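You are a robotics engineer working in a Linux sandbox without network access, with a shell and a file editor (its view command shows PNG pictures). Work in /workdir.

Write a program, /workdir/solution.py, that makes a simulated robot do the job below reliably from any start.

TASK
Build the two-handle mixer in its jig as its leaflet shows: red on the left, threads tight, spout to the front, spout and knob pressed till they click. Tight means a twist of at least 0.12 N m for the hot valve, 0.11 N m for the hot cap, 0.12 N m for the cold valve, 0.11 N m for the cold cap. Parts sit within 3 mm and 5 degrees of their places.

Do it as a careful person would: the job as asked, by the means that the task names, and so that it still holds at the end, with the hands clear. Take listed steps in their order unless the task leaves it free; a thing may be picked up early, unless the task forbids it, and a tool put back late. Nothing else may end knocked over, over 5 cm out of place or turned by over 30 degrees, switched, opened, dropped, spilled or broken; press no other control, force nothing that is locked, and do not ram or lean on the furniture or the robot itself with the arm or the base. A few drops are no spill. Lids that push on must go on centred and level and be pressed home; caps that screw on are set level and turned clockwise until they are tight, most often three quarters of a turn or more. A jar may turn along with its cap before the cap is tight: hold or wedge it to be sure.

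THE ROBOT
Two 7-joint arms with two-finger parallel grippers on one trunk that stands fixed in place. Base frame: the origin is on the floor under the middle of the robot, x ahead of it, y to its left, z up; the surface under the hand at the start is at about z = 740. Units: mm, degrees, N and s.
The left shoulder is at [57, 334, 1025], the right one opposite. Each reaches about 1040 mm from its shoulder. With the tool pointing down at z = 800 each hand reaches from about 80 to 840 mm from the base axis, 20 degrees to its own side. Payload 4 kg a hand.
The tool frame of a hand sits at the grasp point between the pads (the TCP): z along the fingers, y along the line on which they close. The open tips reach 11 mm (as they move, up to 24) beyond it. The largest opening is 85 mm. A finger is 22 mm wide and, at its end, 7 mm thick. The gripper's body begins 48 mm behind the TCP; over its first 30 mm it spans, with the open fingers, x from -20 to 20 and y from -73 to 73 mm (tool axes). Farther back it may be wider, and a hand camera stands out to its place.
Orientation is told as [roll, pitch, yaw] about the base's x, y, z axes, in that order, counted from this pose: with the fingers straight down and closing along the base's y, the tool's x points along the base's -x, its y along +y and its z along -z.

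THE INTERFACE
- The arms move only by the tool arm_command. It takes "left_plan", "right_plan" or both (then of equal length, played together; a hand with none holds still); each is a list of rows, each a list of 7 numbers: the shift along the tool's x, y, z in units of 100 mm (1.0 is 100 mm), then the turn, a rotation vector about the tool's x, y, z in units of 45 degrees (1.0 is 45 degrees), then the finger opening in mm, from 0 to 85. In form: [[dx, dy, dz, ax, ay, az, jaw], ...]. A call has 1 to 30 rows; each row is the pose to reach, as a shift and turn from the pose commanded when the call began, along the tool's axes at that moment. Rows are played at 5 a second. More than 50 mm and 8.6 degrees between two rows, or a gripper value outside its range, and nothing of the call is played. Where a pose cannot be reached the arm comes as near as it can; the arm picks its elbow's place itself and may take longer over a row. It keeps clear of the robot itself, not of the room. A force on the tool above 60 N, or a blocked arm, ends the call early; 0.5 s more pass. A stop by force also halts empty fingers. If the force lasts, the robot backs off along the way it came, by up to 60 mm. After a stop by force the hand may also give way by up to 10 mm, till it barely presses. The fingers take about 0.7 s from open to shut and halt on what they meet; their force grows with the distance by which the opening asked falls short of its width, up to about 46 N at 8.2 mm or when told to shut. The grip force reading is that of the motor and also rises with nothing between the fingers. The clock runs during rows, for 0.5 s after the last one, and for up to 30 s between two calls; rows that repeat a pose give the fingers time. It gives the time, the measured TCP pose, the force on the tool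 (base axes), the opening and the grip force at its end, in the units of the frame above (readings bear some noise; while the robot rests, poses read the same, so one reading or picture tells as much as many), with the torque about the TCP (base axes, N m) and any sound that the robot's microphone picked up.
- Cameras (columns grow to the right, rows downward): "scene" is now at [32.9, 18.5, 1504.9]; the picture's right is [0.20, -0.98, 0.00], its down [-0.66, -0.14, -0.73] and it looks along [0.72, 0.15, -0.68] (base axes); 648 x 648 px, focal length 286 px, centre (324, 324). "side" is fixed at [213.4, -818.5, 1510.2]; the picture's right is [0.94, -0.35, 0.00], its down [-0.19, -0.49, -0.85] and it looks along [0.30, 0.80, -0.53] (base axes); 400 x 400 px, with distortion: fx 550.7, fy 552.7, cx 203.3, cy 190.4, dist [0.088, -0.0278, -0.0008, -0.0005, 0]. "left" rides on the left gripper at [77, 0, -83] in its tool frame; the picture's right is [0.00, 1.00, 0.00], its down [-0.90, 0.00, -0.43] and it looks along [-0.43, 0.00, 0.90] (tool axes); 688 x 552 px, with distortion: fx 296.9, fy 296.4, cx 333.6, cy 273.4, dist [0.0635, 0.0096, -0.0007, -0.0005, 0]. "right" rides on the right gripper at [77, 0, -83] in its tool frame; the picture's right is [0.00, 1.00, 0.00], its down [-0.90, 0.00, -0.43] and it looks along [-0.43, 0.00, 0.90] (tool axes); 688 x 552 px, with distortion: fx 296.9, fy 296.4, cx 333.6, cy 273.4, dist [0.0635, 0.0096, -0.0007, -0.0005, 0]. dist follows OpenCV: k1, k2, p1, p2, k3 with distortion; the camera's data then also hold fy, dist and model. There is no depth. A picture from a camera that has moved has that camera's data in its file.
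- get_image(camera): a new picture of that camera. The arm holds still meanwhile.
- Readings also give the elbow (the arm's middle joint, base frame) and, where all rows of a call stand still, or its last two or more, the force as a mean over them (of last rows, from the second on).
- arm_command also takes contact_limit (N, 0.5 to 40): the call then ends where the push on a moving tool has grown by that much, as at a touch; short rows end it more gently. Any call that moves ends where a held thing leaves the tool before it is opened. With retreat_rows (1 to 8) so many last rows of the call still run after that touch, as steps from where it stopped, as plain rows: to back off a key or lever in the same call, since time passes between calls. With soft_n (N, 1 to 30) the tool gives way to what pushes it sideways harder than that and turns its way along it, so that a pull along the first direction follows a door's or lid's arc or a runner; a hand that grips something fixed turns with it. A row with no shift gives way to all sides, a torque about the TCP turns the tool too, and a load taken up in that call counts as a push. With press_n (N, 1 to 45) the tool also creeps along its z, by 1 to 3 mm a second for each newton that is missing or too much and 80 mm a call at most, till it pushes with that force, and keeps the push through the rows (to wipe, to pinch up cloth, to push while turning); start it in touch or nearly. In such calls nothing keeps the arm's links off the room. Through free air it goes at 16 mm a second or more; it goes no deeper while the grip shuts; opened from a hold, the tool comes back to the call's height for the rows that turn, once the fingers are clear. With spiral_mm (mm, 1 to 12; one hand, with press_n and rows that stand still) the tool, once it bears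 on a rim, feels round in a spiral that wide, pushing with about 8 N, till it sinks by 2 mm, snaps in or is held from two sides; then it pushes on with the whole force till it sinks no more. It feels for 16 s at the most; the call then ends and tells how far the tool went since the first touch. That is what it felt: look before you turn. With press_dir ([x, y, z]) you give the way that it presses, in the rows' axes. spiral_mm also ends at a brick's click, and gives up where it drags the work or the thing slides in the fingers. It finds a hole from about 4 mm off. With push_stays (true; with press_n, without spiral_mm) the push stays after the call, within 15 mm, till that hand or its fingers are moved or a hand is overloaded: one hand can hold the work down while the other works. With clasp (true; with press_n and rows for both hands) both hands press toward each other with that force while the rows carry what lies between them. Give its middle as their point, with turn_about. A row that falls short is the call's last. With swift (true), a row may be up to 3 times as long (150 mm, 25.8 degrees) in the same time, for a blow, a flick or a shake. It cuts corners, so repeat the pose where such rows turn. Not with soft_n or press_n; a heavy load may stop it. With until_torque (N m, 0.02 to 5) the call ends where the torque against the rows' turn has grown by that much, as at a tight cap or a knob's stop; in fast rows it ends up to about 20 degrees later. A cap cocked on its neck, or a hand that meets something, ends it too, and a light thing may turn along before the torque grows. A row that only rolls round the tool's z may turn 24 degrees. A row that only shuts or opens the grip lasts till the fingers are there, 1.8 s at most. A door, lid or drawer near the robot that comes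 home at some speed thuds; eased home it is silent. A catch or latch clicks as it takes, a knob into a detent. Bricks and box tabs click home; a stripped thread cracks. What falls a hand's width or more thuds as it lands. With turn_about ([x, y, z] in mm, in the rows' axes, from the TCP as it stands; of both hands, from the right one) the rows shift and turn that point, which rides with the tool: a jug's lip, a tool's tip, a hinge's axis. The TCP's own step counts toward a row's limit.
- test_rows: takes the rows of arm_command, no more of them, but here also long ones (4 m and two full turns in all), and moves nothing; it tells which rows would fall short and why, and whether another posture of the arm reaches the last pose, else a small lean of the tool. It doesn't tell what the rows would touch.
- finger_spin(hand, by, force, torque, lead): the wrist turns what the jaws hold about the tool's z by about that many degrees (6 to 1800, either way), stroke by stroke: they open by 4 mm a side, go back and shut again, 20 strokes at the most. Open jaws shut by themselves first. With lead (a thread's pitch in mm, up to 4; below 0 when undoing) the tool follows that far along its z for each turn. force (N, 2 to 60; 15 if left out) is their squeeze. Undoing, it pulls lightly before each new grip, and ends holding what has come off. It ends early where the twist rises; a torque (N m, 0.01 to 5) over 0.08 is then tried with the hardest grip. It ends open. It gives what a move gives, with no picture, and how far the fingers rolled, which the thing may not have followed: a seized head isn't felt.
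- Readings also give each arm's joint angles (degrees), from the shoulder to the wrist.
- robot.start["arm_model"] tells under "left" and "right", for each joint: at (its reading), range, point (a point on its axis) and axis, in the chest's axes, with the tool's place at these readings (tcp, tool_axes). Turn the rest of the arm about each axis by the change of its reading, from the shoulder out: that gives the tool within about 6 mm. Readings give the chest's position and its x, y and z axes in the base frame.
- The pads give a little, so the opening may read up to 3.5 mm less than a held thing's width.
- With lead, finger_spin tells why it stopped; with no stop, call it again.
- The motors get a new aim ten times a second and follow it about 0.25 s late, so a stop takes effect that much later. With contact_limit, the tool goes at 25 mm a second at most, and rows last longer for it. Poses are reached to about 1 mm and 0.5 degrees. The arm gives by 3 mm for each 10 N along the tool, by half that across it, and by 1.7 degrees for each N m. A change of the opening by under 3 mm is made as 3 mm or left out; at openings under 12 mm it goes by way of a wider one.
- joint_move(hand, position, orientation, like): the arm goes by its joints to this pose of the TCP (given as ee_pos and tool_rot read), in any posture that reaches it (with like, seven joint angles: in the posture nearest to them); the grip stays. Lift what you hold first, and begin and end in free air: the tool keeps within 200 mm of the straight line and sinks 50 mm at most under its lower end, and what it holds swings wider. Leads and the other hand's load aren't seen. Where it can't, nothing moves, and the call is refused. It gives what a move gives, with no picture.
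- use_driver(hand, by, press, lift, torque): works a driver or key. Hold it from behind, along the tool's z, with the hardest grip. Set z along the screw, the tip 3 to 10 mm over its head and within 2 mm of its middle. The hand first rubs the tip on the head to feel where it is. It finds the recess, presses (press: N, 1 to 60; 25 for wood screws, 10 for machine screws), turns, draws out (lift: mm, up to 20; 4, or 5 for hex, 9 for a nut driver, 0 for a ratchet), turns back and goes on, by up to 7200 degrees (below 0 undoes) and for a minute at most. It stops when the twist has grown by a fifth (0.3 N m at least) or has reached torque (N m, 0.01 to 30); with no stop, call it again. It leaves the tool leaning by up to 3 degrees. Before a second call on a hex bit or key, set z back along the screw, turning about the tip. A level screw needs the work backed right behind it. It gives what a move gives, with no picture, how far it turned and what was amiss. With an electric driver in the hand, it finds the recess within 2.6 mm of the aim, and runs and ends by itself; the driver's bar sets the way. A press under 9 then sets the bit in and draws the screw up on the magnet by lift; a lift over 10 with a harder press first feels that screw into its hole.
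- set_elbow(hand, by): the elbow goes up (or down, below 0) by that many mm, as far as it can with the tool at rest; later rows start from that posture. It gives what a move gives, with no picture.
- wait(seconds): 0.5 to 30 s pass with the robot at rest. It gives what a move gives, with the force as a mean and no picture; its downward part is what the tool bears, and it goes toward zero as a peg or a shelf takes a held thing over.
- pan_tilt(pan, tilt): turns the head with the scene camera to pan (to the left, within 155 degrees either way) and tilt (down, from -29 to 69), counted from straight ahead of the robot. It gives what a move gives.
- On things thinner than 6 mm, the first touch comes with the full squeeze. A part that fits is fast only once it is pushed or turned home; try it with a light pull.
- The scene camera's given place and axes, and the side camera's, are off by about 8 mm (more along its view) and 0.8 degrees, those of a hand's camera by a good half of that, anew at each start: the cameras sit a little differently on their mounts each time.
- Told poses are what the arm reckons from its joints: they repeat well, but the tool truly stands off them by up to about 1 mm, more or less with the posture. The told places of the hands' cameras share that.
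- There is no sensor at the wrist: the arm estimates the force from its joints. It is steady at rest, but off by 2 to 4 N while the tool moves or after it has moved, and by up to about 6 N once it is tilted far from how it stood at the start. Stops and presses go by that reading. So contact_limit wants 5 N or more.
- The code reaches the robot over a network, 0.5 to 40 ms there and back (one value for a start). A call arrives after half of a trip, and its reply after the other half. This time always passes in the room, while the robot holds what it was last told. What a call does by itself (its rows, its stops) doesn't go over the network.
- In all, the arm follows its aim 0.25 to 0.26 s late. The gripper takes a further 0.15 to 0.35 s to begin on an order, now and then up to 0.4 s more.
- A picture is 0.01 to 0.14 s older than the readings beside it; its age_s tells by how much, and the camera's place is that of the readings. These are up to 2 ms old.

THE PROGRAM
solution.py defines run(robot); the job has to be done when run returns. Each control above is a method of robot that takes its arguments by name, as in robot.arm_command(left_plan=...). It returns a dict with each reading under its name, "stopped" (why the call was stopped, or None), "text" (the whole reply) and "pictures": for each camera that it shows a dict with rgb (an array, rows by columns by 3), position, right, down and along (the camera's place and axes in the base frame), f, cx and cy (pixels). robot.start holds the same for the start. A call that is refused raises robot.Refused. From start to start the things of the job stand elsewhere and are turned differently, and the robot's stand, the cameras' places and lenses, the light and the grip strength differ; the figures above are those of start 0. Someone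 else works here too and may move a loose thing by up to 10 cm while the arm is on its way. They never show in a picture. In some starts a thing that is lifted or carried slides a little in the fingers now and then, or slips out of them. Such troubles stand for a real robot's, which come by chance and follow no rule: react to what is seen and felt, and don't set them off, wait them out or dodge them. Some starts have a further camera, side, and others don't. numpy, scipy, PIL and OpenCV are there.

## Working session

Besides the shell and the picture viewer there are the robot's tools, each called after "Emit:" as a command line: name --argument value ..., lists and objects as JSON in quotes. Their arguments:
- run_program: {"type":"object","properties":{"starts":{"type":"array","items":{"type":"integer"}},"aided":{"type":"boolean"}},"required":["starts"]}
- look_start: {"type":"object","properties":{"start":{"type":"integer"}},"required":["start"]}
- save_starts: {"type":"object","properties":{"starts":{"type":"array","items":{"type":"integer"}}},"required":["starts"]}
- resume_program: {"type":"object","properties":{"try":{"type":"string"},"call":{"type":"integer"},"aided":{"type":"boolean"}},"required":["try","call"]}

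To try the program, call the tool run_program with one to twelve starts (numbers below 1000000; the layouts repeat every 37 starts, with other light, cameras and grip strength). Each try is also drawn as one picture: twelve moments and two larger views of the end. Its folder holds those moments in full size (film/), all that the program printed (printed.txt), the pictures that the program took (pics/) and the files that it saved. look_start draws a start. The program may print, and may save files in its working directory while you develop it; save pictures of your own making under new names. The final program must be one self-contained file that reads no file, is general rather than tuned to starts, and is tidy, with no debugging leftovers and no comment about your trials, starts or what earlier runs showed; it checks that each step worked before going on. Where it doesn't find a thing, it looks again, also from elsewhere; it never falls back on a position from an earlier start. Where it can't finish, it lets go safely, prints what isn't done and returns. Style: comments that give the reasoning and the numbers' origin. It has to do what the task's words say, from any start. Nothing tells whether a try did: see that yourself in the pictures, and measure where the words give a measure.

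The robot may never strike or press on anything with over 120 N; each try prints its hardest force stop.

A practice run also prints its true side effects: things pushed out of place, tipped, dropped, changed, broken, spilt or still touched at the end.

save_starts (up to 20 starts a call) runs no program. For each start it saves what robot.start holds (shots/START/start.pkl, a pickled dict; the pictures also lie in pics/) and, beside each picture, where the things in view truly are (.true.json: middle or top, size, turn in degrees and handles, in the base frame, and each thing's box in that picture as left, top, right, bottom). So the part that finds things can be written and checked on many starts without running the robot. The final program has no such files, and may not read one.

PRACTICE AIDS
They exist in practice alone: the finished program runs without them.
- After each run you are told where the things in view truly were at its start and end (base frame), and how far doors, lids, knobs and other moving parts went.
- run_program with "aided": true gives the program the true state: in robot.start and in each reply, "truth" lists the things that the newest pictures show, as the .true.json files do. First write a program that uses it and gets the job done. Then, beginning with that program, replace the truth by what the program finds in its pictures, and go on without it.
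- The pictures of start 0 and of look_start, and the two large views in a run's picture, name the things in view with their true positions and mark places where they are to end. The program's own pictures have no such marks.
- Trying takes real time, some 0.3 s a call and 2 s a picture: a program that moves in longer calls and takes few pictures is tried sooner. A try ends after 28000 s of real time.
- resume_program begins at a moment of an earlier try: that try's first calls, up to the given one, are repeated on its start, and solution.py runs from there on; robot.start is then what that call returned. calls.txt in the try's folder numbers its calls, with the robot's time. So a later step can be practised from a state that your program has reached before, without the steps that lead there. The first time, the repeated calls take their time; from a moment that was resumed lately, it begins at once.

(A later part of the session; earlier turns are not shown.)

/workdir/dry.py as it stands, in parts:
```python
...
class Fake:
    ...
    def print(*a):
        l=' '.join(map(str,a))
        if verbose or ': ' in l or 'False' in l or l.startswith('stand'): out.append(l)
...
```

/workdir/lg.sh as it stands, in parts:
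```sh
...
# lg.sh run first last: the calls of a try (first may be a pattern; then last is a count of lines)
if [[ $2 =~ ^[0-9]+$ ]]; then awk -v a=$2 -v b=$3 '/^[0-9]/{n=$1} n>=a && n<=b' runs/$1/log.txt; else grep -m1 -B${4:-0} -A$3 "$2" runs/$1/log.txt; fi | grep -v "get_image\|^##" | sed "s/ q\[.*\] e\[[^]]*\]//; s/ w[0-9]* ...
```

View /workdir/v/a.png

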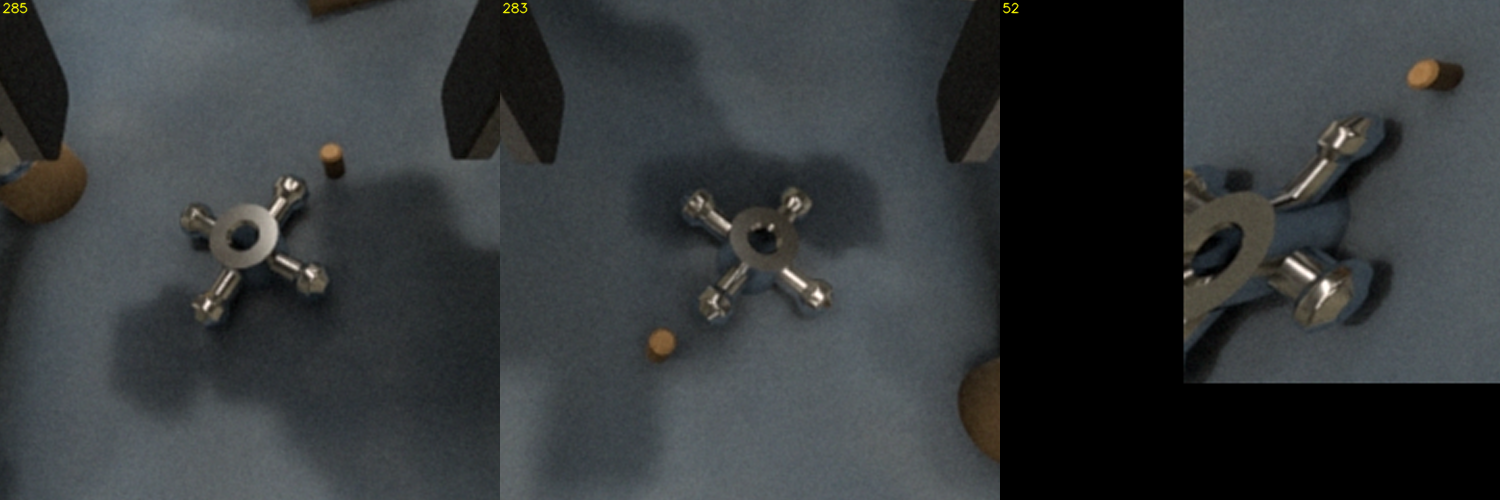

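```bash
cd /workdir && cat src/e_search.py; sed -n '/^def solve/,$p' src/b_vision.py
```

```text
# ------------------------------------------------------------------------------------------
# Finding the parts.
# ------------------------------------------------------------------------------------------
CELL = 20.0
# The turn about its axis after which a part looks the same; the round ones aren't listed.
PERIOD = {"hot valve": 60, "cold valve": 60, "handle": 90, "spout": 360}
# How each part can lie on a level top, as turns from upright. Ring and handles are the
# same both ways up.
UPRIGHT, ON_SIDE, UPSIDE_DOWN = np.eye(4), turned(Y, 90), turned(Y, 180)
LIES = {
    "hot valve": [UPRIGHT, ON_SIDE],
    "cold valve": [UPRIGHT, ON_SIDE],
    "shroud": [UPRIGHT, turned(Y, 95), UPSIDE_DOWN],
    "handle": [UPRIGHT],
    "hot cap": [UPRIGHT, ON_SIDE, UPSIDE_DOWN],
    "cold cap": [UPRIGHT, ON_SIDE, UPSIDE_DOWN],
    "rod": [turned(Y, 88)],
    "knob": [UPRIGHT, ON_SIDE, UPSIDE_DOWN],
    "ring": [UPRIGHT, ON_SIDE],
    "spout": [turned(X, 93), turned(X, -93)],
}
# Where a part stands if it is in its holder; the spout's weight tips it by the holder's play.
STANDS = {"hot valve": (0, HOT_HOLDER), "cold valve": (0, COLD_HOLDER), "rod": (0, ROD_STAND),
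          "spout": (3, SPOUT_STAND)}
LIKELY = 0.28  # a part's likeness is 0.35 to 0.8 at its true pose, and under 0.25 on clutter


def spins(kind, period):
    """Turns about z so close together that no point of the part moves by more than 6 mm."""
    count = int(period / min(20, np.degrees(6 / SHAPES[kind].radius))) + 1
    return np.array([turned(Z, period * k / count) for k in range(count)])


@cache
def attitudes(kind, tip=(0, 0, 0)):
    """The part in all its lies and headings and then tipped by a rotation vector, with its
    centre over the origin and its lowest point at z = 0."""
    shape = SHAPES[kind]
    poses = np.array([turned(tip) @ spin @ lie @ shifted(*-shape.centre) for lie in LIES[kind]
                      for spin in spins(kind, PERIOD.get(kind, 0) if abs(lie[2, 2]) > 0.9 else 360)])
    poses[:, 2, 3] = -(poses[:, 2, :3] @ shape.cloud.T).min(1)
    return poses


def resting_poses(kind, x, y):
    """In the work frame: on the board, on the table, leaning on the board's edge, on the body."""
    inside = np.r_[(x, y) - BOARD_LOW, BOARD_HIGH - (x, y)]
    outward = np.array([-X, -Y, X, Y])[inside.argmin()]
    options = [(0, (0, 0, 0))] * bool(inside.min() > -CELL)
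    options += [(-BOARD_THICKNESS, (0, 0, 0))] * bool(inside.min() < CELL)
    options += [(PLATE_TOP, (0, 0, 0))] * bool(abs(x) < 30 and abs(y) < 85)
    if abs(inside.min()) < SHAPES[kind].radius + CELL / 2:
        options += [(-BOARD_THICKNESS, tuple(tip * np.cross(Z, outward))) for tip in (12, 24, 36)]
    return np.concatenate([shifted(x, y, z) @ attitudes(kind, tip) for z, tip in options])


def views_of(points, views, known, count):
    """The views that show most of the points, from near by and from different sides."""
    middle, costs = points.mean(0), {}
    for view in views:
        if view.shows(points).mean() > 0.5:
            lost = view.hidden(points, known).mean()
            if lost < 0.5:
                costs[view] = np.linalg.norm(view.camera[:3, 3] - middle) + 600 * lost
    rays, chosen = {view: view.camera[:3, 3] - middle for view in costs}, []
    while costs and len(chosen) < count:
        chosen.append(min(costs, key=lambda view: costs[view] + sum(
            150 * np.exp(-(angle(rays[view], rays[other]) / 20) ** 2) for other in chosen)))
        del costs[chosen[-1]]
    return chosen


def busy_cells(scene, views, known):
    """A grid over the table, in the work frame, and where all views show something unknown."""
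    grid = np.moveaxis(np.mgrid[-400:181:CELL, -600:601:CELL, 5:6], 0, -1)[:, :, 0]
    points = apply(scene.work, grid.reshape(-1, 3))
    strange = np.full((len(views), len(points)), np.inf)
    for row, view in zip(strange, views):
        seen = (~view.hidden(points, known)
                & (np.linalg.norm(points - view.camera[:3, 3], axis=1) < 480))
        row[seen] = view.strangeness(known + scene.placed(scene.board), points[seen])
    count = np.isfinite(strange).sum(0)
    most = np.sort(strange, 0)[count // 3, np.arange(len(points))]  # a third may be in shadow
    return grid, ((count > 1) & (most > 0.4)).reshape(grid.shape[:2])


def plausibility(thing, scene):
    """Parts neither float nor sink into the table, and more often stand upright than not."""
    cloud = thing.cloud
    floor = scene.floor(cloud, margin=-2)
    gap = (cloud[:, 2] - floor).min()
    if gap > 3:
        gap = min(gap, cKDTree(scene.obstacles(thing)).query(cloud)[0].min() - 1.5)
    return np.exp(-(gap / 6) ** 2) * (1.1 if tilt(thing.pose) < 50 else 1.0)


def candidates(kind, trials, views, scene):
    """The part fitted to the few places where it matches best, with its likeness there.
    A trial is a list of poses round one place and how far to slide them."""
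    shape, known, rough = SHAPES[kind], scene.things(), []
    for poses, reach in trials:
        near = views_of(np.vstack([apply(pose, shape.sample[k::8]) for k, pose in enumerate(
            poses[np.linspace(0, len(poses) - 1, 8).astype(int)])]), views, known, 3)
        if len(near) > 1:
            scores, poses = slide(shape, poses, near, reach)
            rough += [(scores[k], Thing(kind, poses[k]), near) for k in np.argsort(-scores)[:3]]
    tried, found = [], []
    for score, thing, near in sorted(rough, key=lambda entry: -entry[0]):
        close = [other for other in tried if np.linalg.norm(other.centre - thing.centre) < 15]
        if score > 0.1 and len(tried) < 12 and len(close) < 3:
            tried.append(thing)
            near = views_of(thing.sample, views, known, 4) or near
            thing = refine(thing, near, known, (3, 3, 2, 8, 8, 8))
            found.append((likeness(thing, near, known) * plausibility(thing, scene), thing))
    return found


def overlap(a, b):
    """The share of the smaller thing that lies in or right at the other."""
    small, large = sorted((a, b), key=lambda thing: len(thing.shape.cloud))
    return (cKDTree(large.cloud).query(small.cloud, distance_upper_bound=4)[0] < 4).mean()


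def search(kinds, scene, views):
    """Add to the scene what the views show of these parts."""
    missing = list(kinds)

    def adopt(trials, enough):
        found = [pair for kind in trials for pair in candidates(kind, trials[kind], views, scene)]
        for score, thing in sorted(found, key=lambda pair: -pair[0]):
            if (score > enough and thing.kind in missing
                    and all(overlap(thing, other) < 0.25 for other in scene.loose)):
                scene.loose.append(thing)
                missing.remove(thing.kind)

    adopt({kind: [(scene.work @ shifted(*place) @ turned(Z, start) @ spins(kind, 30)
                   @ turned(Y, droop), 2) for start in range(0, PERIOD.get(kind, 30), 30)]
           for kind, (droop, place) in STANDS.items() if kind in missing}, 0.75 * LIKELY)
    grid, busy = busy_cells(scene, views, scene.things())
    adopt({kind: [(scene.work @ resting_poses(kind, x, y), CELL / 2) for x, y, _ in grid[
        ndimage.maximum_filter(busy, 1 + 2 * int(SHAPES[kind].radius / 2 / CELL))]]
           for kind in missing}, LIKELY)


def relocate(part, scene, views):
    """The part as close views show it, if it is still about where it was; else None."""
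    x, y, _ = apply(inv(scene.work), part.centre)
    scene.loose.remove(part)
    trials = [(part.pose[None], 4), (scene.work @ resting_poses(part.kind, x, y), 6)]
    score, found = max(candidates(part.kind, trials, views, scene), key=lambda pair: pair[0],
                       default=(0, None))
    if score > 0.8 * LIKELY:
        scene.loose.append(found)
        return found
    return None


def best_fit(thing, poses, views, others, **how):
    """The thing refined from whichever of the poses ends best."""
    fits = [refine(thing.at(pose), views, others, **how) for pose in poses]
    return max(fits, key=lambda fit: agreement(fit, views, others))
def solve(things, views, to_camera, x, spread, reaches, update, others):
    """Edge fit of parameters x, which are expected within the spread of 0. The things are given
    in one frame, which to_camera(x, view) takes to a camera's and update(x) to the base's.
    Each round looks for edges within a shorter reach."""
    spread = np.asarray(spread, float)
    for reach in reaches:
        pairs, frame = [], update(x)
        for thing, view in itertools.product(things, views):
            placed = thing.at(frame @ thing.pose)
            points, uv, normals, length = view.outline(
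                placed, [other for other in others if other.tag is not thing.tag])
            if len(points):
                offset, clear = view.nearest_edges(uv, normals, reach)
                pairs.append((view, apply(thing.pose, points), uv + offset[:, None] * normals,
                              normals, clear * np.minimum(length, 5) / 5))
        if not pairs:
            break

        def misses(x):
            return np.concatenate([
                ((view.pixels(apply(to_camera(x, view), points)) - edge) * normals).sum(1)
                for view, points, edge, normals, _ in pairs])

        trust = np.concatenate([pair[-1] for pair in pairs])
        miss = misses(x)
        slopes = np.stack([(misses(x + 0.01 * e) - miss) / 0.01 for e in np.eye(len(x))], 1)
        step = np.zeros(len(x))
        for _ in range(6):  # reweighted least squares: stray edges lose their say
            weight = trust / (1 + ((miss + slopes @ step) / (0.3 * reach)) ** 2)
            step = -np.linalg.solve(slopes.T * weight @ slopes + np.diag(spread ** -2),
                                    slopes.T @ (weight * miss) + x / spread ** 2)
        x = x + step
    update(x)
    return x


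def refine(thing, views, others=(), spread=(5, 5, 5, 10, 10, 10), reaches=(4, 3, 2, 1.5, 1.5),
           axes=np.eye(4)):
    """The thing moved to where it fits the pictures best. spread is how far it may be off,
    along and about the given axes through its centre."""
    pivot = axes.copy()
    pivot[:3, 3] = thing.centre
    rest = inv(pivot) @ thing.pose
    to_view = {view: inv(view.camera) for view in views}

    def pose(x):
        return pivot @ shifted(*x[:3]) @ turned(x[3:]) @ rest

    x = solve([thing.at(np.eye(4))], views, lambda x, view: to_view[view] @ pose(x), np.zeros(6),
              spread, reaches, pose, others)
    return thing.at(pose(x))


def agreement(thing, views, others=()):
    """The share of the thing's visible outline that has an edge under it."""
    others = [other for other in others if other.tag is not thing.tag]
    found = total = 0.0
    for view in views:
        points, uv, normals, length = view.outline(thing, others)
        if len(points):
            offset, clear = view.nearest_edges(uv, normals, 2.0)
            found += length @ (clear * np.exp(-np.minimum((offset / 1.3) ** 2, 9)))
            total += length.sum()
    return found / max(total, 40.0)  # under 40 pixels of outline prove little


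def likeness(thing, views, others=()):
    """The agreement of the outline, lessened by the share of the surface that is off colour."""
    others = [other for other in others if other.tag is not thing.tag]
    right = []
    for view in views:
        eye = apply(inv(thing.pose), view.camera[:3, 3]) - thing.shape.centre
        _, _, faces, paint = sketch(thing.shape, tuple(np.round(8 * unit(eye))))
        faces = apply(thing.pose, faces)
        seen = ~view.hidden(faces, others)
        u, v = np.round(view.project(faces[seen])).astype(int).T
        right += list(view.paints[v, u] >> paint[seen] & 1)
    return agreement(thing, views, others) * sum(right) / max(len(right), 4)


@cache
def sketch(shape, direction):
    """A few points of the outline as seen from a direction, the edges' ways there, and a few
    points of the surface with their paint."""
    eye = shape.centre + 250 * unit(np.array(direction))
    drawn = shape.outline(eye)
    facing = (shape.normals * unit(eye - shape.points)).sum(1)
    faces = np.flatnonzero((facing > 0.3) & (shape.paint < PLAIN))
    faces = faces[~shape.hides(shape.points[faces] + 1.2 * shape.normals[faces], eye)]
    length = np.linalg.norm(np.cross(shape.edge_steps[drawn], unit(eye - shape.centre)), axis=1)

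    def spread(indices, weights, count):
        total = np.cumsum(weights)
        return indices[np.searchsorted(total, (np.arange(count) + 0.5) / count * total[-1])]

    area, paint = (facing * shape.areas)[faces], shape.paint[faces]
    drawn = spread(drawn, length, 64)
    faces = spread(faces, area / np.bincount(paint, area)[paint], 24)  # each paint counts alike
    return shape.edge_points[drawn], shape.edge_steps[drawn], shape.points[faces], shape.paint[faces]


def slide(shape, poses, views, reach):
    """Slide the shape over the table from each pose, by up to reach either way.
    Returns each pose's best score and that pose moved to its best place."""
    steps = np.arange(-reach, reach + 0.1, SEARCH_STEP)
    shifts = np.stack(np.meshgrid(steps, steps, [0.0]), -1).reshape(-1, 3)
    centre = apply(poses[0], shape.centre)
    edge_score = paint_score = 0.0
    for view in views:
        width, area = view.size[0], view.size.prod()
        to_camera = inv(view.camera) @ poses
        eyes = np.round(8 * unit(inv(to_camera)[:, :3, 3] - shape.centre))
        points, ways, faces, paint = map(np.array, zip(*(sketch(shape, tuple(eye)) for eye in eyes)))
        uv, ahead, face_uv = (
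            view.pixels(local @ to_camera[:, :3, :3].transpose(0, 2, 1) + to_camera[:, None, :3, 3])
            for local in (points, points + ways / 2, faces))
        way = ahead - uv
        sector = np.round(np.arctan2(way[..., 0], -way[..., 1]) / np.pi * DIRECTIONS) % DIRECTIONS
        moves = (np.round(view.project(centre + shifts) - view.project(centre)) @ (1, width))

        def slid(maps, pixels, layer=0):
            index = (layer * area + np.round(pixels) @ (1, width)).astype(np.int32)
            return maps.take(index[..., None] + moves.astype(np.int32), mode="clip")

        edge_score += slid(view.edge_maps, uv, sector).mean(1) / 255 / len(views)
        right = slid(view.paints, face_uv) >> paint[..., None].astype(np.uint8) & 1
        paint_score += right.mean(1) / len(views)
    score = edge_score * paint_score ** 2
    best = poses.copy()
    best[:, :3, 3] += shifts[score.argmax(1)]
    return score.max(1), best
```

```bash
cd /workdir && for r in runs/02[01]_start*; do grep "^#" $r/log.txt | grep -v "^##" | awk -v r=${r#runs/} '/^# plan/{if(p)print r,s; p=($4=="handle"); s=""; if(p){n=NF; s=$3" "$5" tilt "$(n-3)" lean "$(n-1)" "$n" |"}} /^# screw/{if(p)print r,s;p=0} p&&/lower|insert/{s=s" L"$NF} p&&/spiral/{s=s" S"$3} p&&/in hand/{s=s" h"$4$5} p&&/measure/{s=s" m"$5} END{if(p)print r,s}'; done | sort -k8n | cut -c1-120
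```

```text
020_start0 hot True tilt 0 lean 0 0 | h0.49[-0. L150.7] m-0.4
020_start1 cold True tilt 1 lean 1 0 | h0.48[-0. L0.1] S0.7 m-0.4
020_start1 hot True tilt 1 lean 1 0 | h0.49[-0. L1.3] m0.5
020_start25 hot False tilt 2 lean 2 0 |
020_start25 hot True tilt 27 lean 27 0 | h0.54[ L100.8] m1.4
020_start26 cold True tilt 1 lean 1 0 | h0.54[-0.1 L1.2] m0.0
020_start26 hot True tilt 1 lean 1 0 | h0.47[-0.1 L1.3] m-0.4
020_start7 hot True tilt 2 lean 2 0 | h0.43[-0. L149.9] m-0.3
021_start11 cold True tilt 0 lean 0 0 | h[53.953.9] L-0.4 m-0.0
021_start11 hot True tilt 1 lean 1 0 | h[39.539.5] L0.1 m-0.4
021_start3 hot True tilt 1 lean 1 0 | h[45.645.6] L-0.2 m0.4
021_start6 cold True tilt 2 lean 2 0 | h[53.153.1] L-0.4 m0.3
021_start6 hot True tilt 3 lean 3 0 | h[46.845.8] L-0.1 m0.3
021_start9 cold True tilt 1 lean 1 0 | h[49.549.5] L-0.1 m0.2
021_start9 hot True tilt 1 lean 1 0 | h[49.349.3] L0.7 m-0.1
020_start0 cold True tilt 1 lean 5 5 | h0.43[-0.1 L150.7] m0.5
020_start13 hot True tilt 1 lean 6 5 | h0.54[-0.2 L49.2] m-0.2
021_start14 cold True tilt 1 lean 4 5 | h[56.656.6] L1.4 m0.6
021_start14 hot True tilt 1 lean 5 5 | h[34.334.3] L10.0 S8.7 h[31.131.9] L8.8 S7.0 m0.2
021_start20 cold True tilt 2 lean 4 5 |
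021_start20 hot True tilt 1 lean 4 5 | h[52.752.7] L1.0 m0.1
021_start3 cold True tilt 0 lean 5 5 | h[44.444.4] L0.9 m0.5
021_start32 cold True tilt 1 lean 4 5 | h[45.945.9] L0.4 m1.2
021_start32 hot True tilt 1 lean 4 5 | h[57.57.] L0.4 m0.1
021_start5 hot True tilt 1 lean 5 5 | h[49.349.3] L1.6 m0.0
020_start13 cold True tilt 1 lean 11 10 | h0.4[-0.1 L49.3] S1.1 m0.1
021_start20 cold True tilt 17 lean 9 10 | h[38.38.] L8.1 S6.1 m-1.1
021_start5 cold True tilt 1 lean 11 10 | h[52.955.4] L2.8 m0.1
020_start25 hot True tilt 0 lean 15 15 | h0.31[-0.1 L99.7] S3.1 h0.33[-0.1 L99.9] S3.1
020_start25 hot True tilt 0 lean 15 15 | h0.41[-0.2 L100.3] S3.0 h0.34[-0. L100.3] S3.5
020_start7 cold True tilt 0 lean 15 15 | h0.52[-0.1 L] m-0.0
021_start3 cold True tilt 0 lean 15 15 | h[15.17.2] L14.4 S9.6 h[15.116.2] L13.8 S10.0 L0.9
```

```bash
cd /workdir && for r in 3 5 6 9 11 14 20 32; do echo "== $r: $(grep '^##\|^# screw .* cap\|^# measure .* handle' runs/021_start$r/log.txt | sed "s/^# screw \(\w*\) cap \(.*\)/\n  \1[\2]/; s/^# measure \(\w*\) handle.*yaw \([-0-9.]*\).*/(m:\1 \2)/; s/^## .*'cross ', \[[^]]*\], \([-0-9]*\)\.0.*/\1/; s/^## .*/?/" | tr '\n' ' ' | sed 's/   /\n  /g')"; done
```

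```text
== 3: (m:hot 0.5) (m:cold -1.4) -91 -91
   hot[left 290 0] -91 -91 -92 -92 -92 -92 -92 -92 -92 -92 -92 -92 -92 -92 -91 -92 -92 -92 -92 -92 -92 -86 -88 -88 -90 -90
   cold[right 260 0] -90 -90 -90 -90 -90 -90 -90 -90 -90 -90 -90 -90 -90 -90 -90 -90 -90 -90 -90 -90 -90 -90 -90 -90 -90 -90 -87 -87 -90 -90 ? (m:hot 1.9) (m:cold 1.4) 
== 5: (m:hot 2.4) (m:cold 1.5) -179 -179
   hot[left 240 0] -179 -179 -179 -179 -179 -179 -179 -179 -179 -179 -179 -179 -179 -179 -179 -179 -179 -179 -179 -179 -179 -179 -179 -179 -176 -173 -179 -179 -89 -89 -89
   cold[right 140 20] -89 -89 -89 -89 -89 -89 -89 -89 -89 -89 -89 -89 -89 -89 -89 -89 -89 -89 -89 -89 -89 -89 -89 -89 -89 -89 -89 -89 -89 -89 -89 -86 -89 -89 ? (m:hot 0.0) (m:cold -0.6) 
== 6: (m:hot 4.0) (m:cold 1.5) 2 2
   hot[left 300 0] 2 2 2 2 2 2 2 2 2 2 2 2 2 2 2 2 2 2 2 2 -49 -55 -54 -52 -52 -89 -89
   cold[right 290 0] -89 -89 -89 -89 -89 -89 -89 -89 -89 -89 -89 -89 -89 -89 -89 -89 -89 -89 -89 -89 -89 -88 -85 -85 ? (m:hot 39.8) (m:cold 6.0) 
== 9: (m:hot -0.5) (m:cold 0.4) 178
   hot[left 300 0] 178 178 178 178 178 178 178 178 178 178 178 178 178 178 178 178 178 178 178 178 178 -177 178 178 -180
   cold[right 300 0] -180 -180 -180 -180 -180 -180 -180 -180 -180 -180 -180 -180 -180 -180 -180 -180 -180 -180 -180 -180 -178 -177 -175 -175 ? 
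== 11: (m:hot 2.6) (m:cold 0.0) -179
   hot[left 290 0] -178 -178 -179 -178 -178 -178 -178 -178 -178 -178 -178 -178 -178 -178 -178 -178 -178 -178 -178 -178 -178 -174 -175 -175 -175 -3 -3
   cold[right 300 0] -3 -3 -2 -2 -2 -2 -2 -2 -2 -2 -2 -2 -2 -2 -2 -2 -2 -2 -2 -2 0 0 2 2 ? (m:hot 6.2) (m:cold 3.4) 
== 14: (m:hot 2.3) (m:cold -1.6) -180
   hot[left 140 10] -180 -180 -180 -180 -180 -180 -180 -180 -180 -180 -180 -180 -180 -180 -180 -180 -180 -180 -180 -180 -180 -180 -180 -180 -180 -180 -180 -180 -180 -180 -179 -179 180 -180 -180 -180 -177 -177 -90
   cold[right 150 10] -90 -90 -90 -90 -90 -90 -90 -90 -90 -90 -90 -90 -90 -90 -90 -90 -90 -90 -90 -90 -90 -90 -90 -90 -90 -90 -90 -90 -90 -90 -87 -88 -87 -87 ? 
== 20: (m:hot -2.7) (m:cold -2.9) 86 86
   hot[left 140 10] 86 86 86 86 86 86 86 86 86 86 86 86 86 86 86 85 85 85 85 86 86 86 85 86 86 86 86 86 86 86 86 86 86 86 86 -3
   cold[right 150 10] -3 -3 -3 -3 -3 -3 -3 -3 -3 -3 -3 -3 -3 -3 -3 -3 -3 -3 -3 -3 -3 -3 -3 -3 -3 -3 -3 -3 -3 -3 -3 -2 2 1 1 ? 
== 32: (m:hot 2.1) (m:cold 85.4) 180
   hot[left 140 10] 180 180 180 180 180 180 180 180 180 180 180 180 180 180 180 180 180 180 180 180 180 180 180 180 180 180 180 180 180 180 180 -178 -179 -176 -176 178 178 178
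   cold[right 150 10] 178 178 178 178 178 178 178 178 178 178 178 178 178 178 178 178 178 178 178 178 178 178 178 178 178 178 178 178 178 178 179 177 177 177 177 -179 -177 -177 ? 
```

```bash
cd /workdir && grep -A62 "^# screw hot cap" runs/021_start6/log.txt | tail -42 | grep -v get_image | sed "s/ q\[.*\] e\[[^]]*\]//; s/ w[0-9]* / /; s/ t[0-9.]* / /; s/arm_c/c/; s/{'until_torque': 0.35}/tq/; s/the torque grew.*/torque/" | cut -c1-150
```

```text
353 L c30 tq [601.4,2.3,894.5] [0.1,0.0,63.0] F[-0.6,-0.3,0.2] T-0.03 g23.5 
## [('cross ', [2.0, 856.0], 2.0), ('hot va', [2.0, 842.0], -105.0), ('hot ca', [2.0, 875.0], 169.0)]
355 L c8 tq [601.7,2.3,894.4] [0.2,-0.1,0.0] F[1.9,-0.5,1.0] T-0.02 g23.5 
## [('cross ', [2.0, 856.0], 2.0), ('hot va', [2.0, 842.0], -105.0), ('hot ca', [2.0, 875.0], 106.0)]
#   stroke 600  23.5 23.5
357 L c1  [601.7,2.3,894.4] [0.2,0.0,0.1] F[1.7,-0.4,1.0] T0.0 g34.3 
## [('cross ', [2.0, 856.0], 2.0), ('hot va', [2.0, 842.0], -105.0), ('hot ca', [2.0, 875.0], 106.0)]
359 L c30  [601.6,1.6,894.9] [0.2,-0.2,-123.1] F[-0.1,-0.1,-0.7] T-0.03 g34.3 
## [('cross ', [2.0, 856.0], 2.0), ('hot va', [2.0, 842.0], -105.0), ('hot ca', [2.0, 875.0], 106.0)]
361 L c8  [600.8,1.8,894.9] [0.0,0.1,-59.9] F[0.5,0.5,-0.8] T-0.03 g34.3 
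## [('cross ', [2.0, 856.0], 2.0), ('hot va', [2.0, 842.0], -105.0), ('hot ca', [2.0, 875.0], 106.0)]
363 L c1  [601.0,2.2,894.9] [0.1,0.2,-60.0] F[1.4,0.7,0.0] T0.0 g24.0 
## [('cross ', [2.0, 856.0], 2.0), ('hot va', [2.0, 842.0], -105.0), ('hot ca', [1.0, 875.0], 106.0)]
365 L c30 tq [601.2,2.2,894.4] [0.1,0.1,63.2] F[0.3,0.9,1.4] T0.12 g24.0 
## [('cross ', [2.0, 856.0], 2.0), ('hot va', [2.0, 842.0], -105.0), ('hot ca', [2.0, 875.0], -131.0)]
367 L c8 tq [601.5,2.3,894.3] [0.1,0.2,0.1] F[-0.5,-0.1,1.9] T0.04 g24.0 
## [('cross ', [2.0, 856.0], 2.0), ('hot va', [2.0, 842.0], -105.0), ('hot ca', [2.0, 874.0], 166.0)]
#   stroke 900  24.0 24.0
369 L c1  [601.3,2.3,893.0] [0.1,0.2,0.1] F[-1.0,-0.9,-0.8] T0.01 g34.1 
## [('cross ', [2.0, 856.0], 2.0), ('hot va', [2.0, 842.0], -105.0), ('hot ca', [2.0, 874.0], 166.0)]
371 L c30  [602.0,2.3,893.8] [0.1,0.0,-123.1] F[0.3,-0.3,-1.4] T0.06 g33.6 
## [('cross ', [2.0, 856.0], 2.0), ('hot va', [2.0, 842.0], -105.0), ('hot ca', [2.0, 874.0], 166.0)]
373 L c8  [601.7,2.5,894.0] [0.0,-0.1,-59.9] F[0.2,-0.7,0.4] T0.03 g33.6 
## [('cross ', [2.0, 856.0], 2.0), ('hot va', [2.0, 842.0], -105.0), ('hot ca', [2.0, 874.0], 166.0)]
375 L c1  [601.2,2.5,894.1] [0.0,-0.1,-60.0] F[-0.7,-0.8,0.8] T0.03 g24.0 
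## [('cross ', [2.0, 856.0], 2.0), ('hot va', [2.0, 842.0], -105.0), ('hot ca', [2.0, 874.0], 166.0)]
377 L c30 tq [601.4,2.2,893.6] [0.2,0.0,63.5] F[0.4,-0.4,-0.3] T0.1 g24.0 
## [('cross ', [2.0, 856.0], -49.0), ('hot va', [2.0, 842.0], -156.0), ('hot ca', [2.0, 874.0], -71.0)]
379 L c8 tq [601.3,2.2,893.6] [0.2,0.0,42.7] F[0.8,0.6,-0.2] T-0.2 g24.0 ['stopped in row 4 (left hand): torque
## [('cross ', [2.0, 856.0], -55.0), ('hot va', [2.0, 842.0], -162.0), ('hot ca', [2.0, 874.0], -91.0)]
#   stroke 1157 stopped 24.0 24.0
381 L c6 tq [601.7,2.3,893.6] [0.1,0.0,38.3] F[2.8,0.4,-0.4] T0.06 g23.5 ['stopped in row 3 (left hand): torque
## [('cross ', [2.0, 856.0], -54.0), ('hot va', [2.0, 842.0], -161.0), ('hot ca', [2.0, 874.0], -94.0)]
#   stroke 1162 stopped 24.0 23.5
383 L c5 tq [601.0,1.8,893.7] [0.0,-0.1,31.4] F[0.1,-1.1,-0.7] T0.05 g24.0 ['stopped in row 3 (left hand): torque
## [('cross ', [2.0, 856.0], -52.0), ('hot va', [2.0, 842.0], -159.0), ('hot ca', [2.0, 874.0], -92.0)]
#   stroke 1169 stopped 24.0 24.0
385 L c1  [601.3,2.2,893.7] [0.0,-0.1,31.9] F[0.2,-0.9,0.2] T0.15 g34.1 
## [('cross ', [2.0, 856.0], -52.0), ('hot va', [2.0, 842.0], -159.0), ('hot ca', [2.0, 874.0], -92.0)]
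387 L c3  [601.6,2.0,933.8] [0.0,-0.1,31.9] F[0.6,-0.5,-0.4] T-0.03 g34.1 
388 L c19  [339.8,429.2,990.7] [-0.2,0.0,-179.9] F[-0.3,-0.2,-0.3] T0.08 g34.1 
389 R c12  [534.2,-340.6,816.9] [0.0,-0.1,89.4] F[0.3,0.0,-1.3] T0.05 g85.2 
```

```bash
cd /workdir && cat > t35.py <<'E'
import sys,ast,re
for r in sys.argv[1:]:
    seqs=[]
    for l in open(f'runs/{r}/log.txt'):
        if l.startswith('# screw') and 'cap' in l: seqs.append([l.split()[2]])
        elif l.startswith('# plan') and seqs: seqs.append(None)
        elif l.startswith('##') and seqs and seqs[-1]:
            t=ast.literal_eval(l[3:])
            if len(t)==3: seqs[-1].append('%d/%d/%d'%tuple(x[2] for x in t))
        elif 'stroke' in l and seqs and seqs[-1]: seqs[-1].append('<'+l.split()[2]+('S' if 'stopped' in l else '')+'>')
    for s in seqs:
        if s: print(r[4:],s[0],s[1],'...',' '.join(s[-11:]))
E
python t35.py 021_start{3,5,9,11,14,20,32}; cat runs/021_start11/*.txt | grep -v "^[0-9#]" | head -0; ls runs/021_start11
```

```text
start3 hot -91/119/-32 ... -92/119/179 -92/119/179 -92/119/179 -92/119/179 -92/119/-40 <1105S> -86/124/-42 <1108S> -88/122/-47 <1117S> -88/122/-47
start3 cold -90/-140/-156 ... -90/-140/-116 -90/-140/-116 -90/-140/-116 -90/-140/-116 -87/-136/177 <1139S> -87/-136/176 <1144S> -90/-140/170 <1179S> -90/-140/170
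start5 hot -179/111/65 ... <960> -179/110/-175 -179/110/-175 -179/110/-175 -176/114/49 <1096S> -173/116/47 <1103S> -179/111/42 <1127S> -179/111/42
start5 cold -89/-110/-153 ... <981> -89/-110/-57 -89/-110/-57 -89/-110/-57 -89/-110/-158 <1083S> -86/-107/-177 <1114S> -89/-110/179 <1120S> -89/-110/179
start9 hot 178/135/158 ... 178/135/-23 178/135/-23 178/135/-23 178/135/-23 178/135/134 <1103S> -177/140/131 <1107S> 178/135/124 <1114S> 178/135/124
start9 cold -180/150/156 ... -180/150/-24 -180/150/-24 -180/150/-24 -180/150/-24 -178/152/132 <1131S> -177/153/130 <1134S> -175/155/130 <1139S> -175/155/131
start11 hot -178/-164/-176 ... -178/-164/35 -178/-164/35 -178/-164/-9 <914S> -174/-160/165 <1114S> -175/-161/159 <1121S> -175/-160/158 <1127S> -175/-160/158
start11 cold -3/90/110 ... -2/90/-71 -2/90/-71 -2/90/-71 -2/90/-71 0/92/107 <1082S> 0/93/99 <1092S> 2/94/98 <1098S> 2/94/98
start14 hot -180/101/97 ... <1081S> -179/102/91 <1099S> 180/100/86 <1119> -180/100/86 -180/100/86 -180/100/86 -177/104/89 <1132S> -177/104/89
start14 cold -90/-169/-164 ... <1050> -90/-169/-133 -90/-169/-133 -90/-169/-133 -87/-167/-162 <1079S> -88/-168/-177 <1114S> -87/-166/-179 <1118S> -87/-166/-179
start20 hot 86/82/152 ... <981> 86/81/-111 86/81/-111 86/81/-111 86/81/173 <1057S> 86/81/145 <1088S> 86/82/132 <1105S> 86/82/132
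start20 cold -3/-171/177 ... <1051> -3/-171/-153 -3/-171/-153 -3/-171/-153 -2/-169/149 <1111S> 2/-165/152 <1115S> 1/-167/150 <1127S> 1/-167/151
start32 hot 180/135/-147 ... <980> 180/135/-47 180/135/-47 180/135/-47 -178/137/-144 <1080S> -179/136/-151 <1098S> -176/139/-154 <1103S> -176/139/-154
start32 cold 178/-170/-159 ... <1091S> 177/-170/171 <1198S> 177/-170/171 177/-170/171 177/-170/171 -179/-166/175 <1201S> -177/-165/176 <1208S> -177/-165/176
calls.txt
film
film.png
log.txt
pics
printed.txt
solution.py
tape.pkl
```

```bash
cd /workdir && for r in 3 5 9 11 14 20 32; do grep "^#" runs/021_start$r/log.txt | grep -v "^##" | awk -v r=$r '/^# screw/{p=($4=="valve"); s=r" "$3" "$6"/"$7":"; k=0} p&&/stroke/{if($3>1000) s=s" "$3 ($4=="stopped"?"S":"") "(" $NF ")"} p&&(/^# plan/||/^# measure/){print s, ($2=="measure"?$0:""); p=0}' | cut -c1-220; done
```

```text
3 hot 240/0: 1060(22.0) 1074(22.0) 1089(23.5) 
3 cold 240/0: 1060(22.0) 1075(22.0) 1086S(23.2) 
5 hot 240/0: 1060(22.1) 1075(22.1) 1089(22.1) 1103S(23.1) 
5 cold 120/10: 1060(22.1) 1075(22.1) 1080(22.1) 1082S(22.4) 1096(24.8) 
9 hot 300/0: 1060(21.9) 1075(21.9) 1090(21.9) 1099S(22.8) 
9 cold 300/0: 1060(21.9) 1074(21.9) 1088S(23.7) 
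11 hot 240/0: 1060(22.0) 1075(22.0) 1089(23.6) 
11 cold 300/0: 1060(22.0) 1075(22.0) 1089(23.6) 
14 hot 120/5: 1060(22.0) 1075(22.0) 1080(22.0) 1082S(22.4) 1096(24.8) 
14 cold 120/5: 1060(22.0) 1075(22.0) 1080(22.0) 1083S(22.4) 1085S(22.8) 1087S(23.2) 
20 hot 120/5: 1060(21.9) 1075(21.9) 1081(21.9) 1089S(21.9) 1103(24.3) 
20 cold 120/5: 1060(21.9) 1075(21.9) 1081(21.9) 1083S(22.4) 1083S(22.4) 1088S(23.2) 
32 hot 120/5: 1060(22.0) 1075(22.0) 1083S(23.5) 1084S(23.5) 1088S(24.5) 
32 cold 120/5: 1060(22.0) 1075(22.0) 1080(22.0) 1084S(22.8) 1086S(22.8) 1089S(23.5) 
```

```bash
cd /workdir && cat > t36.py <<'E'
import numpy as np
rng=np.random.default_rng(0)
def trial(path,rho,e,tip,c):
    d=tip-e
    pts=np.vstack([np.linspace(a,b,12) for a,b in zip(np.vstack([[0,0],path[:-1]]),path)])
    for p in pts:
        t=p+e+d; n=np.linalg.norm(t)
        if n>rho: d=t*rho/n-p-e
        if np.linalg.norm(d)<c: return True
    return False
def circ(r,a): return np.c_[r*np.cos(a),r*np.sin(a)]
k=np.arange(30)
P={'in 5.5-3 3t':circ(np.linspace(5.5,3,30),k*np.radians(36)),'out 3-5.5':circ(np.linspace(3,5.5,30),k*np.radians(36)),
   'out 3-5.5 60':circ(np.linspace(3,5.5,60),np.arange(60)*np.radians(30)),
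   'star5.5':circ(5.5,k//2*np.radians(160)),'star grow':circ(np.linspace(4,6.5,30),k//2*np.radians(137.5)),'star grow 4-6':circ(np.linspace(4,6,30),k//2*np.radians(137.5)),'fast star':circ(np.linspace(4,6.5,30),k*np.radians(137.5))}
for name,path in P.items():
  out=[]
  for s,c in((0.7,1.0),(1.2,1.0),(0.7,0.6),(1.2,0.6)):
    ok=0
    for i in range(300):
        rho=rng.uniform(3.3,4.5); a=rng.uniform(0,7); tip=rho*np.array([np.cos(a),np.sin(a)])*(i%2)
        ok+=trial(path,rho,rng.normal(0,s,2),tip,c)
    out.append(ok/3)
  print(name,np.round(out))
E
python t36.py
```

```text
in 5.5-3 3t [99. 98. 73. 74.]
out 3-5.5 [99. 93. 81. 70.]
out 3-5.5 60 [100.  99.  92.  89.]
star5.5 [99. 89. 98. 76.]
star grow [100.  93.  99.  85.]
star grow 4-6 [99. 89. 98. 78.]
fast star [100.  96. 100.  89.]
```

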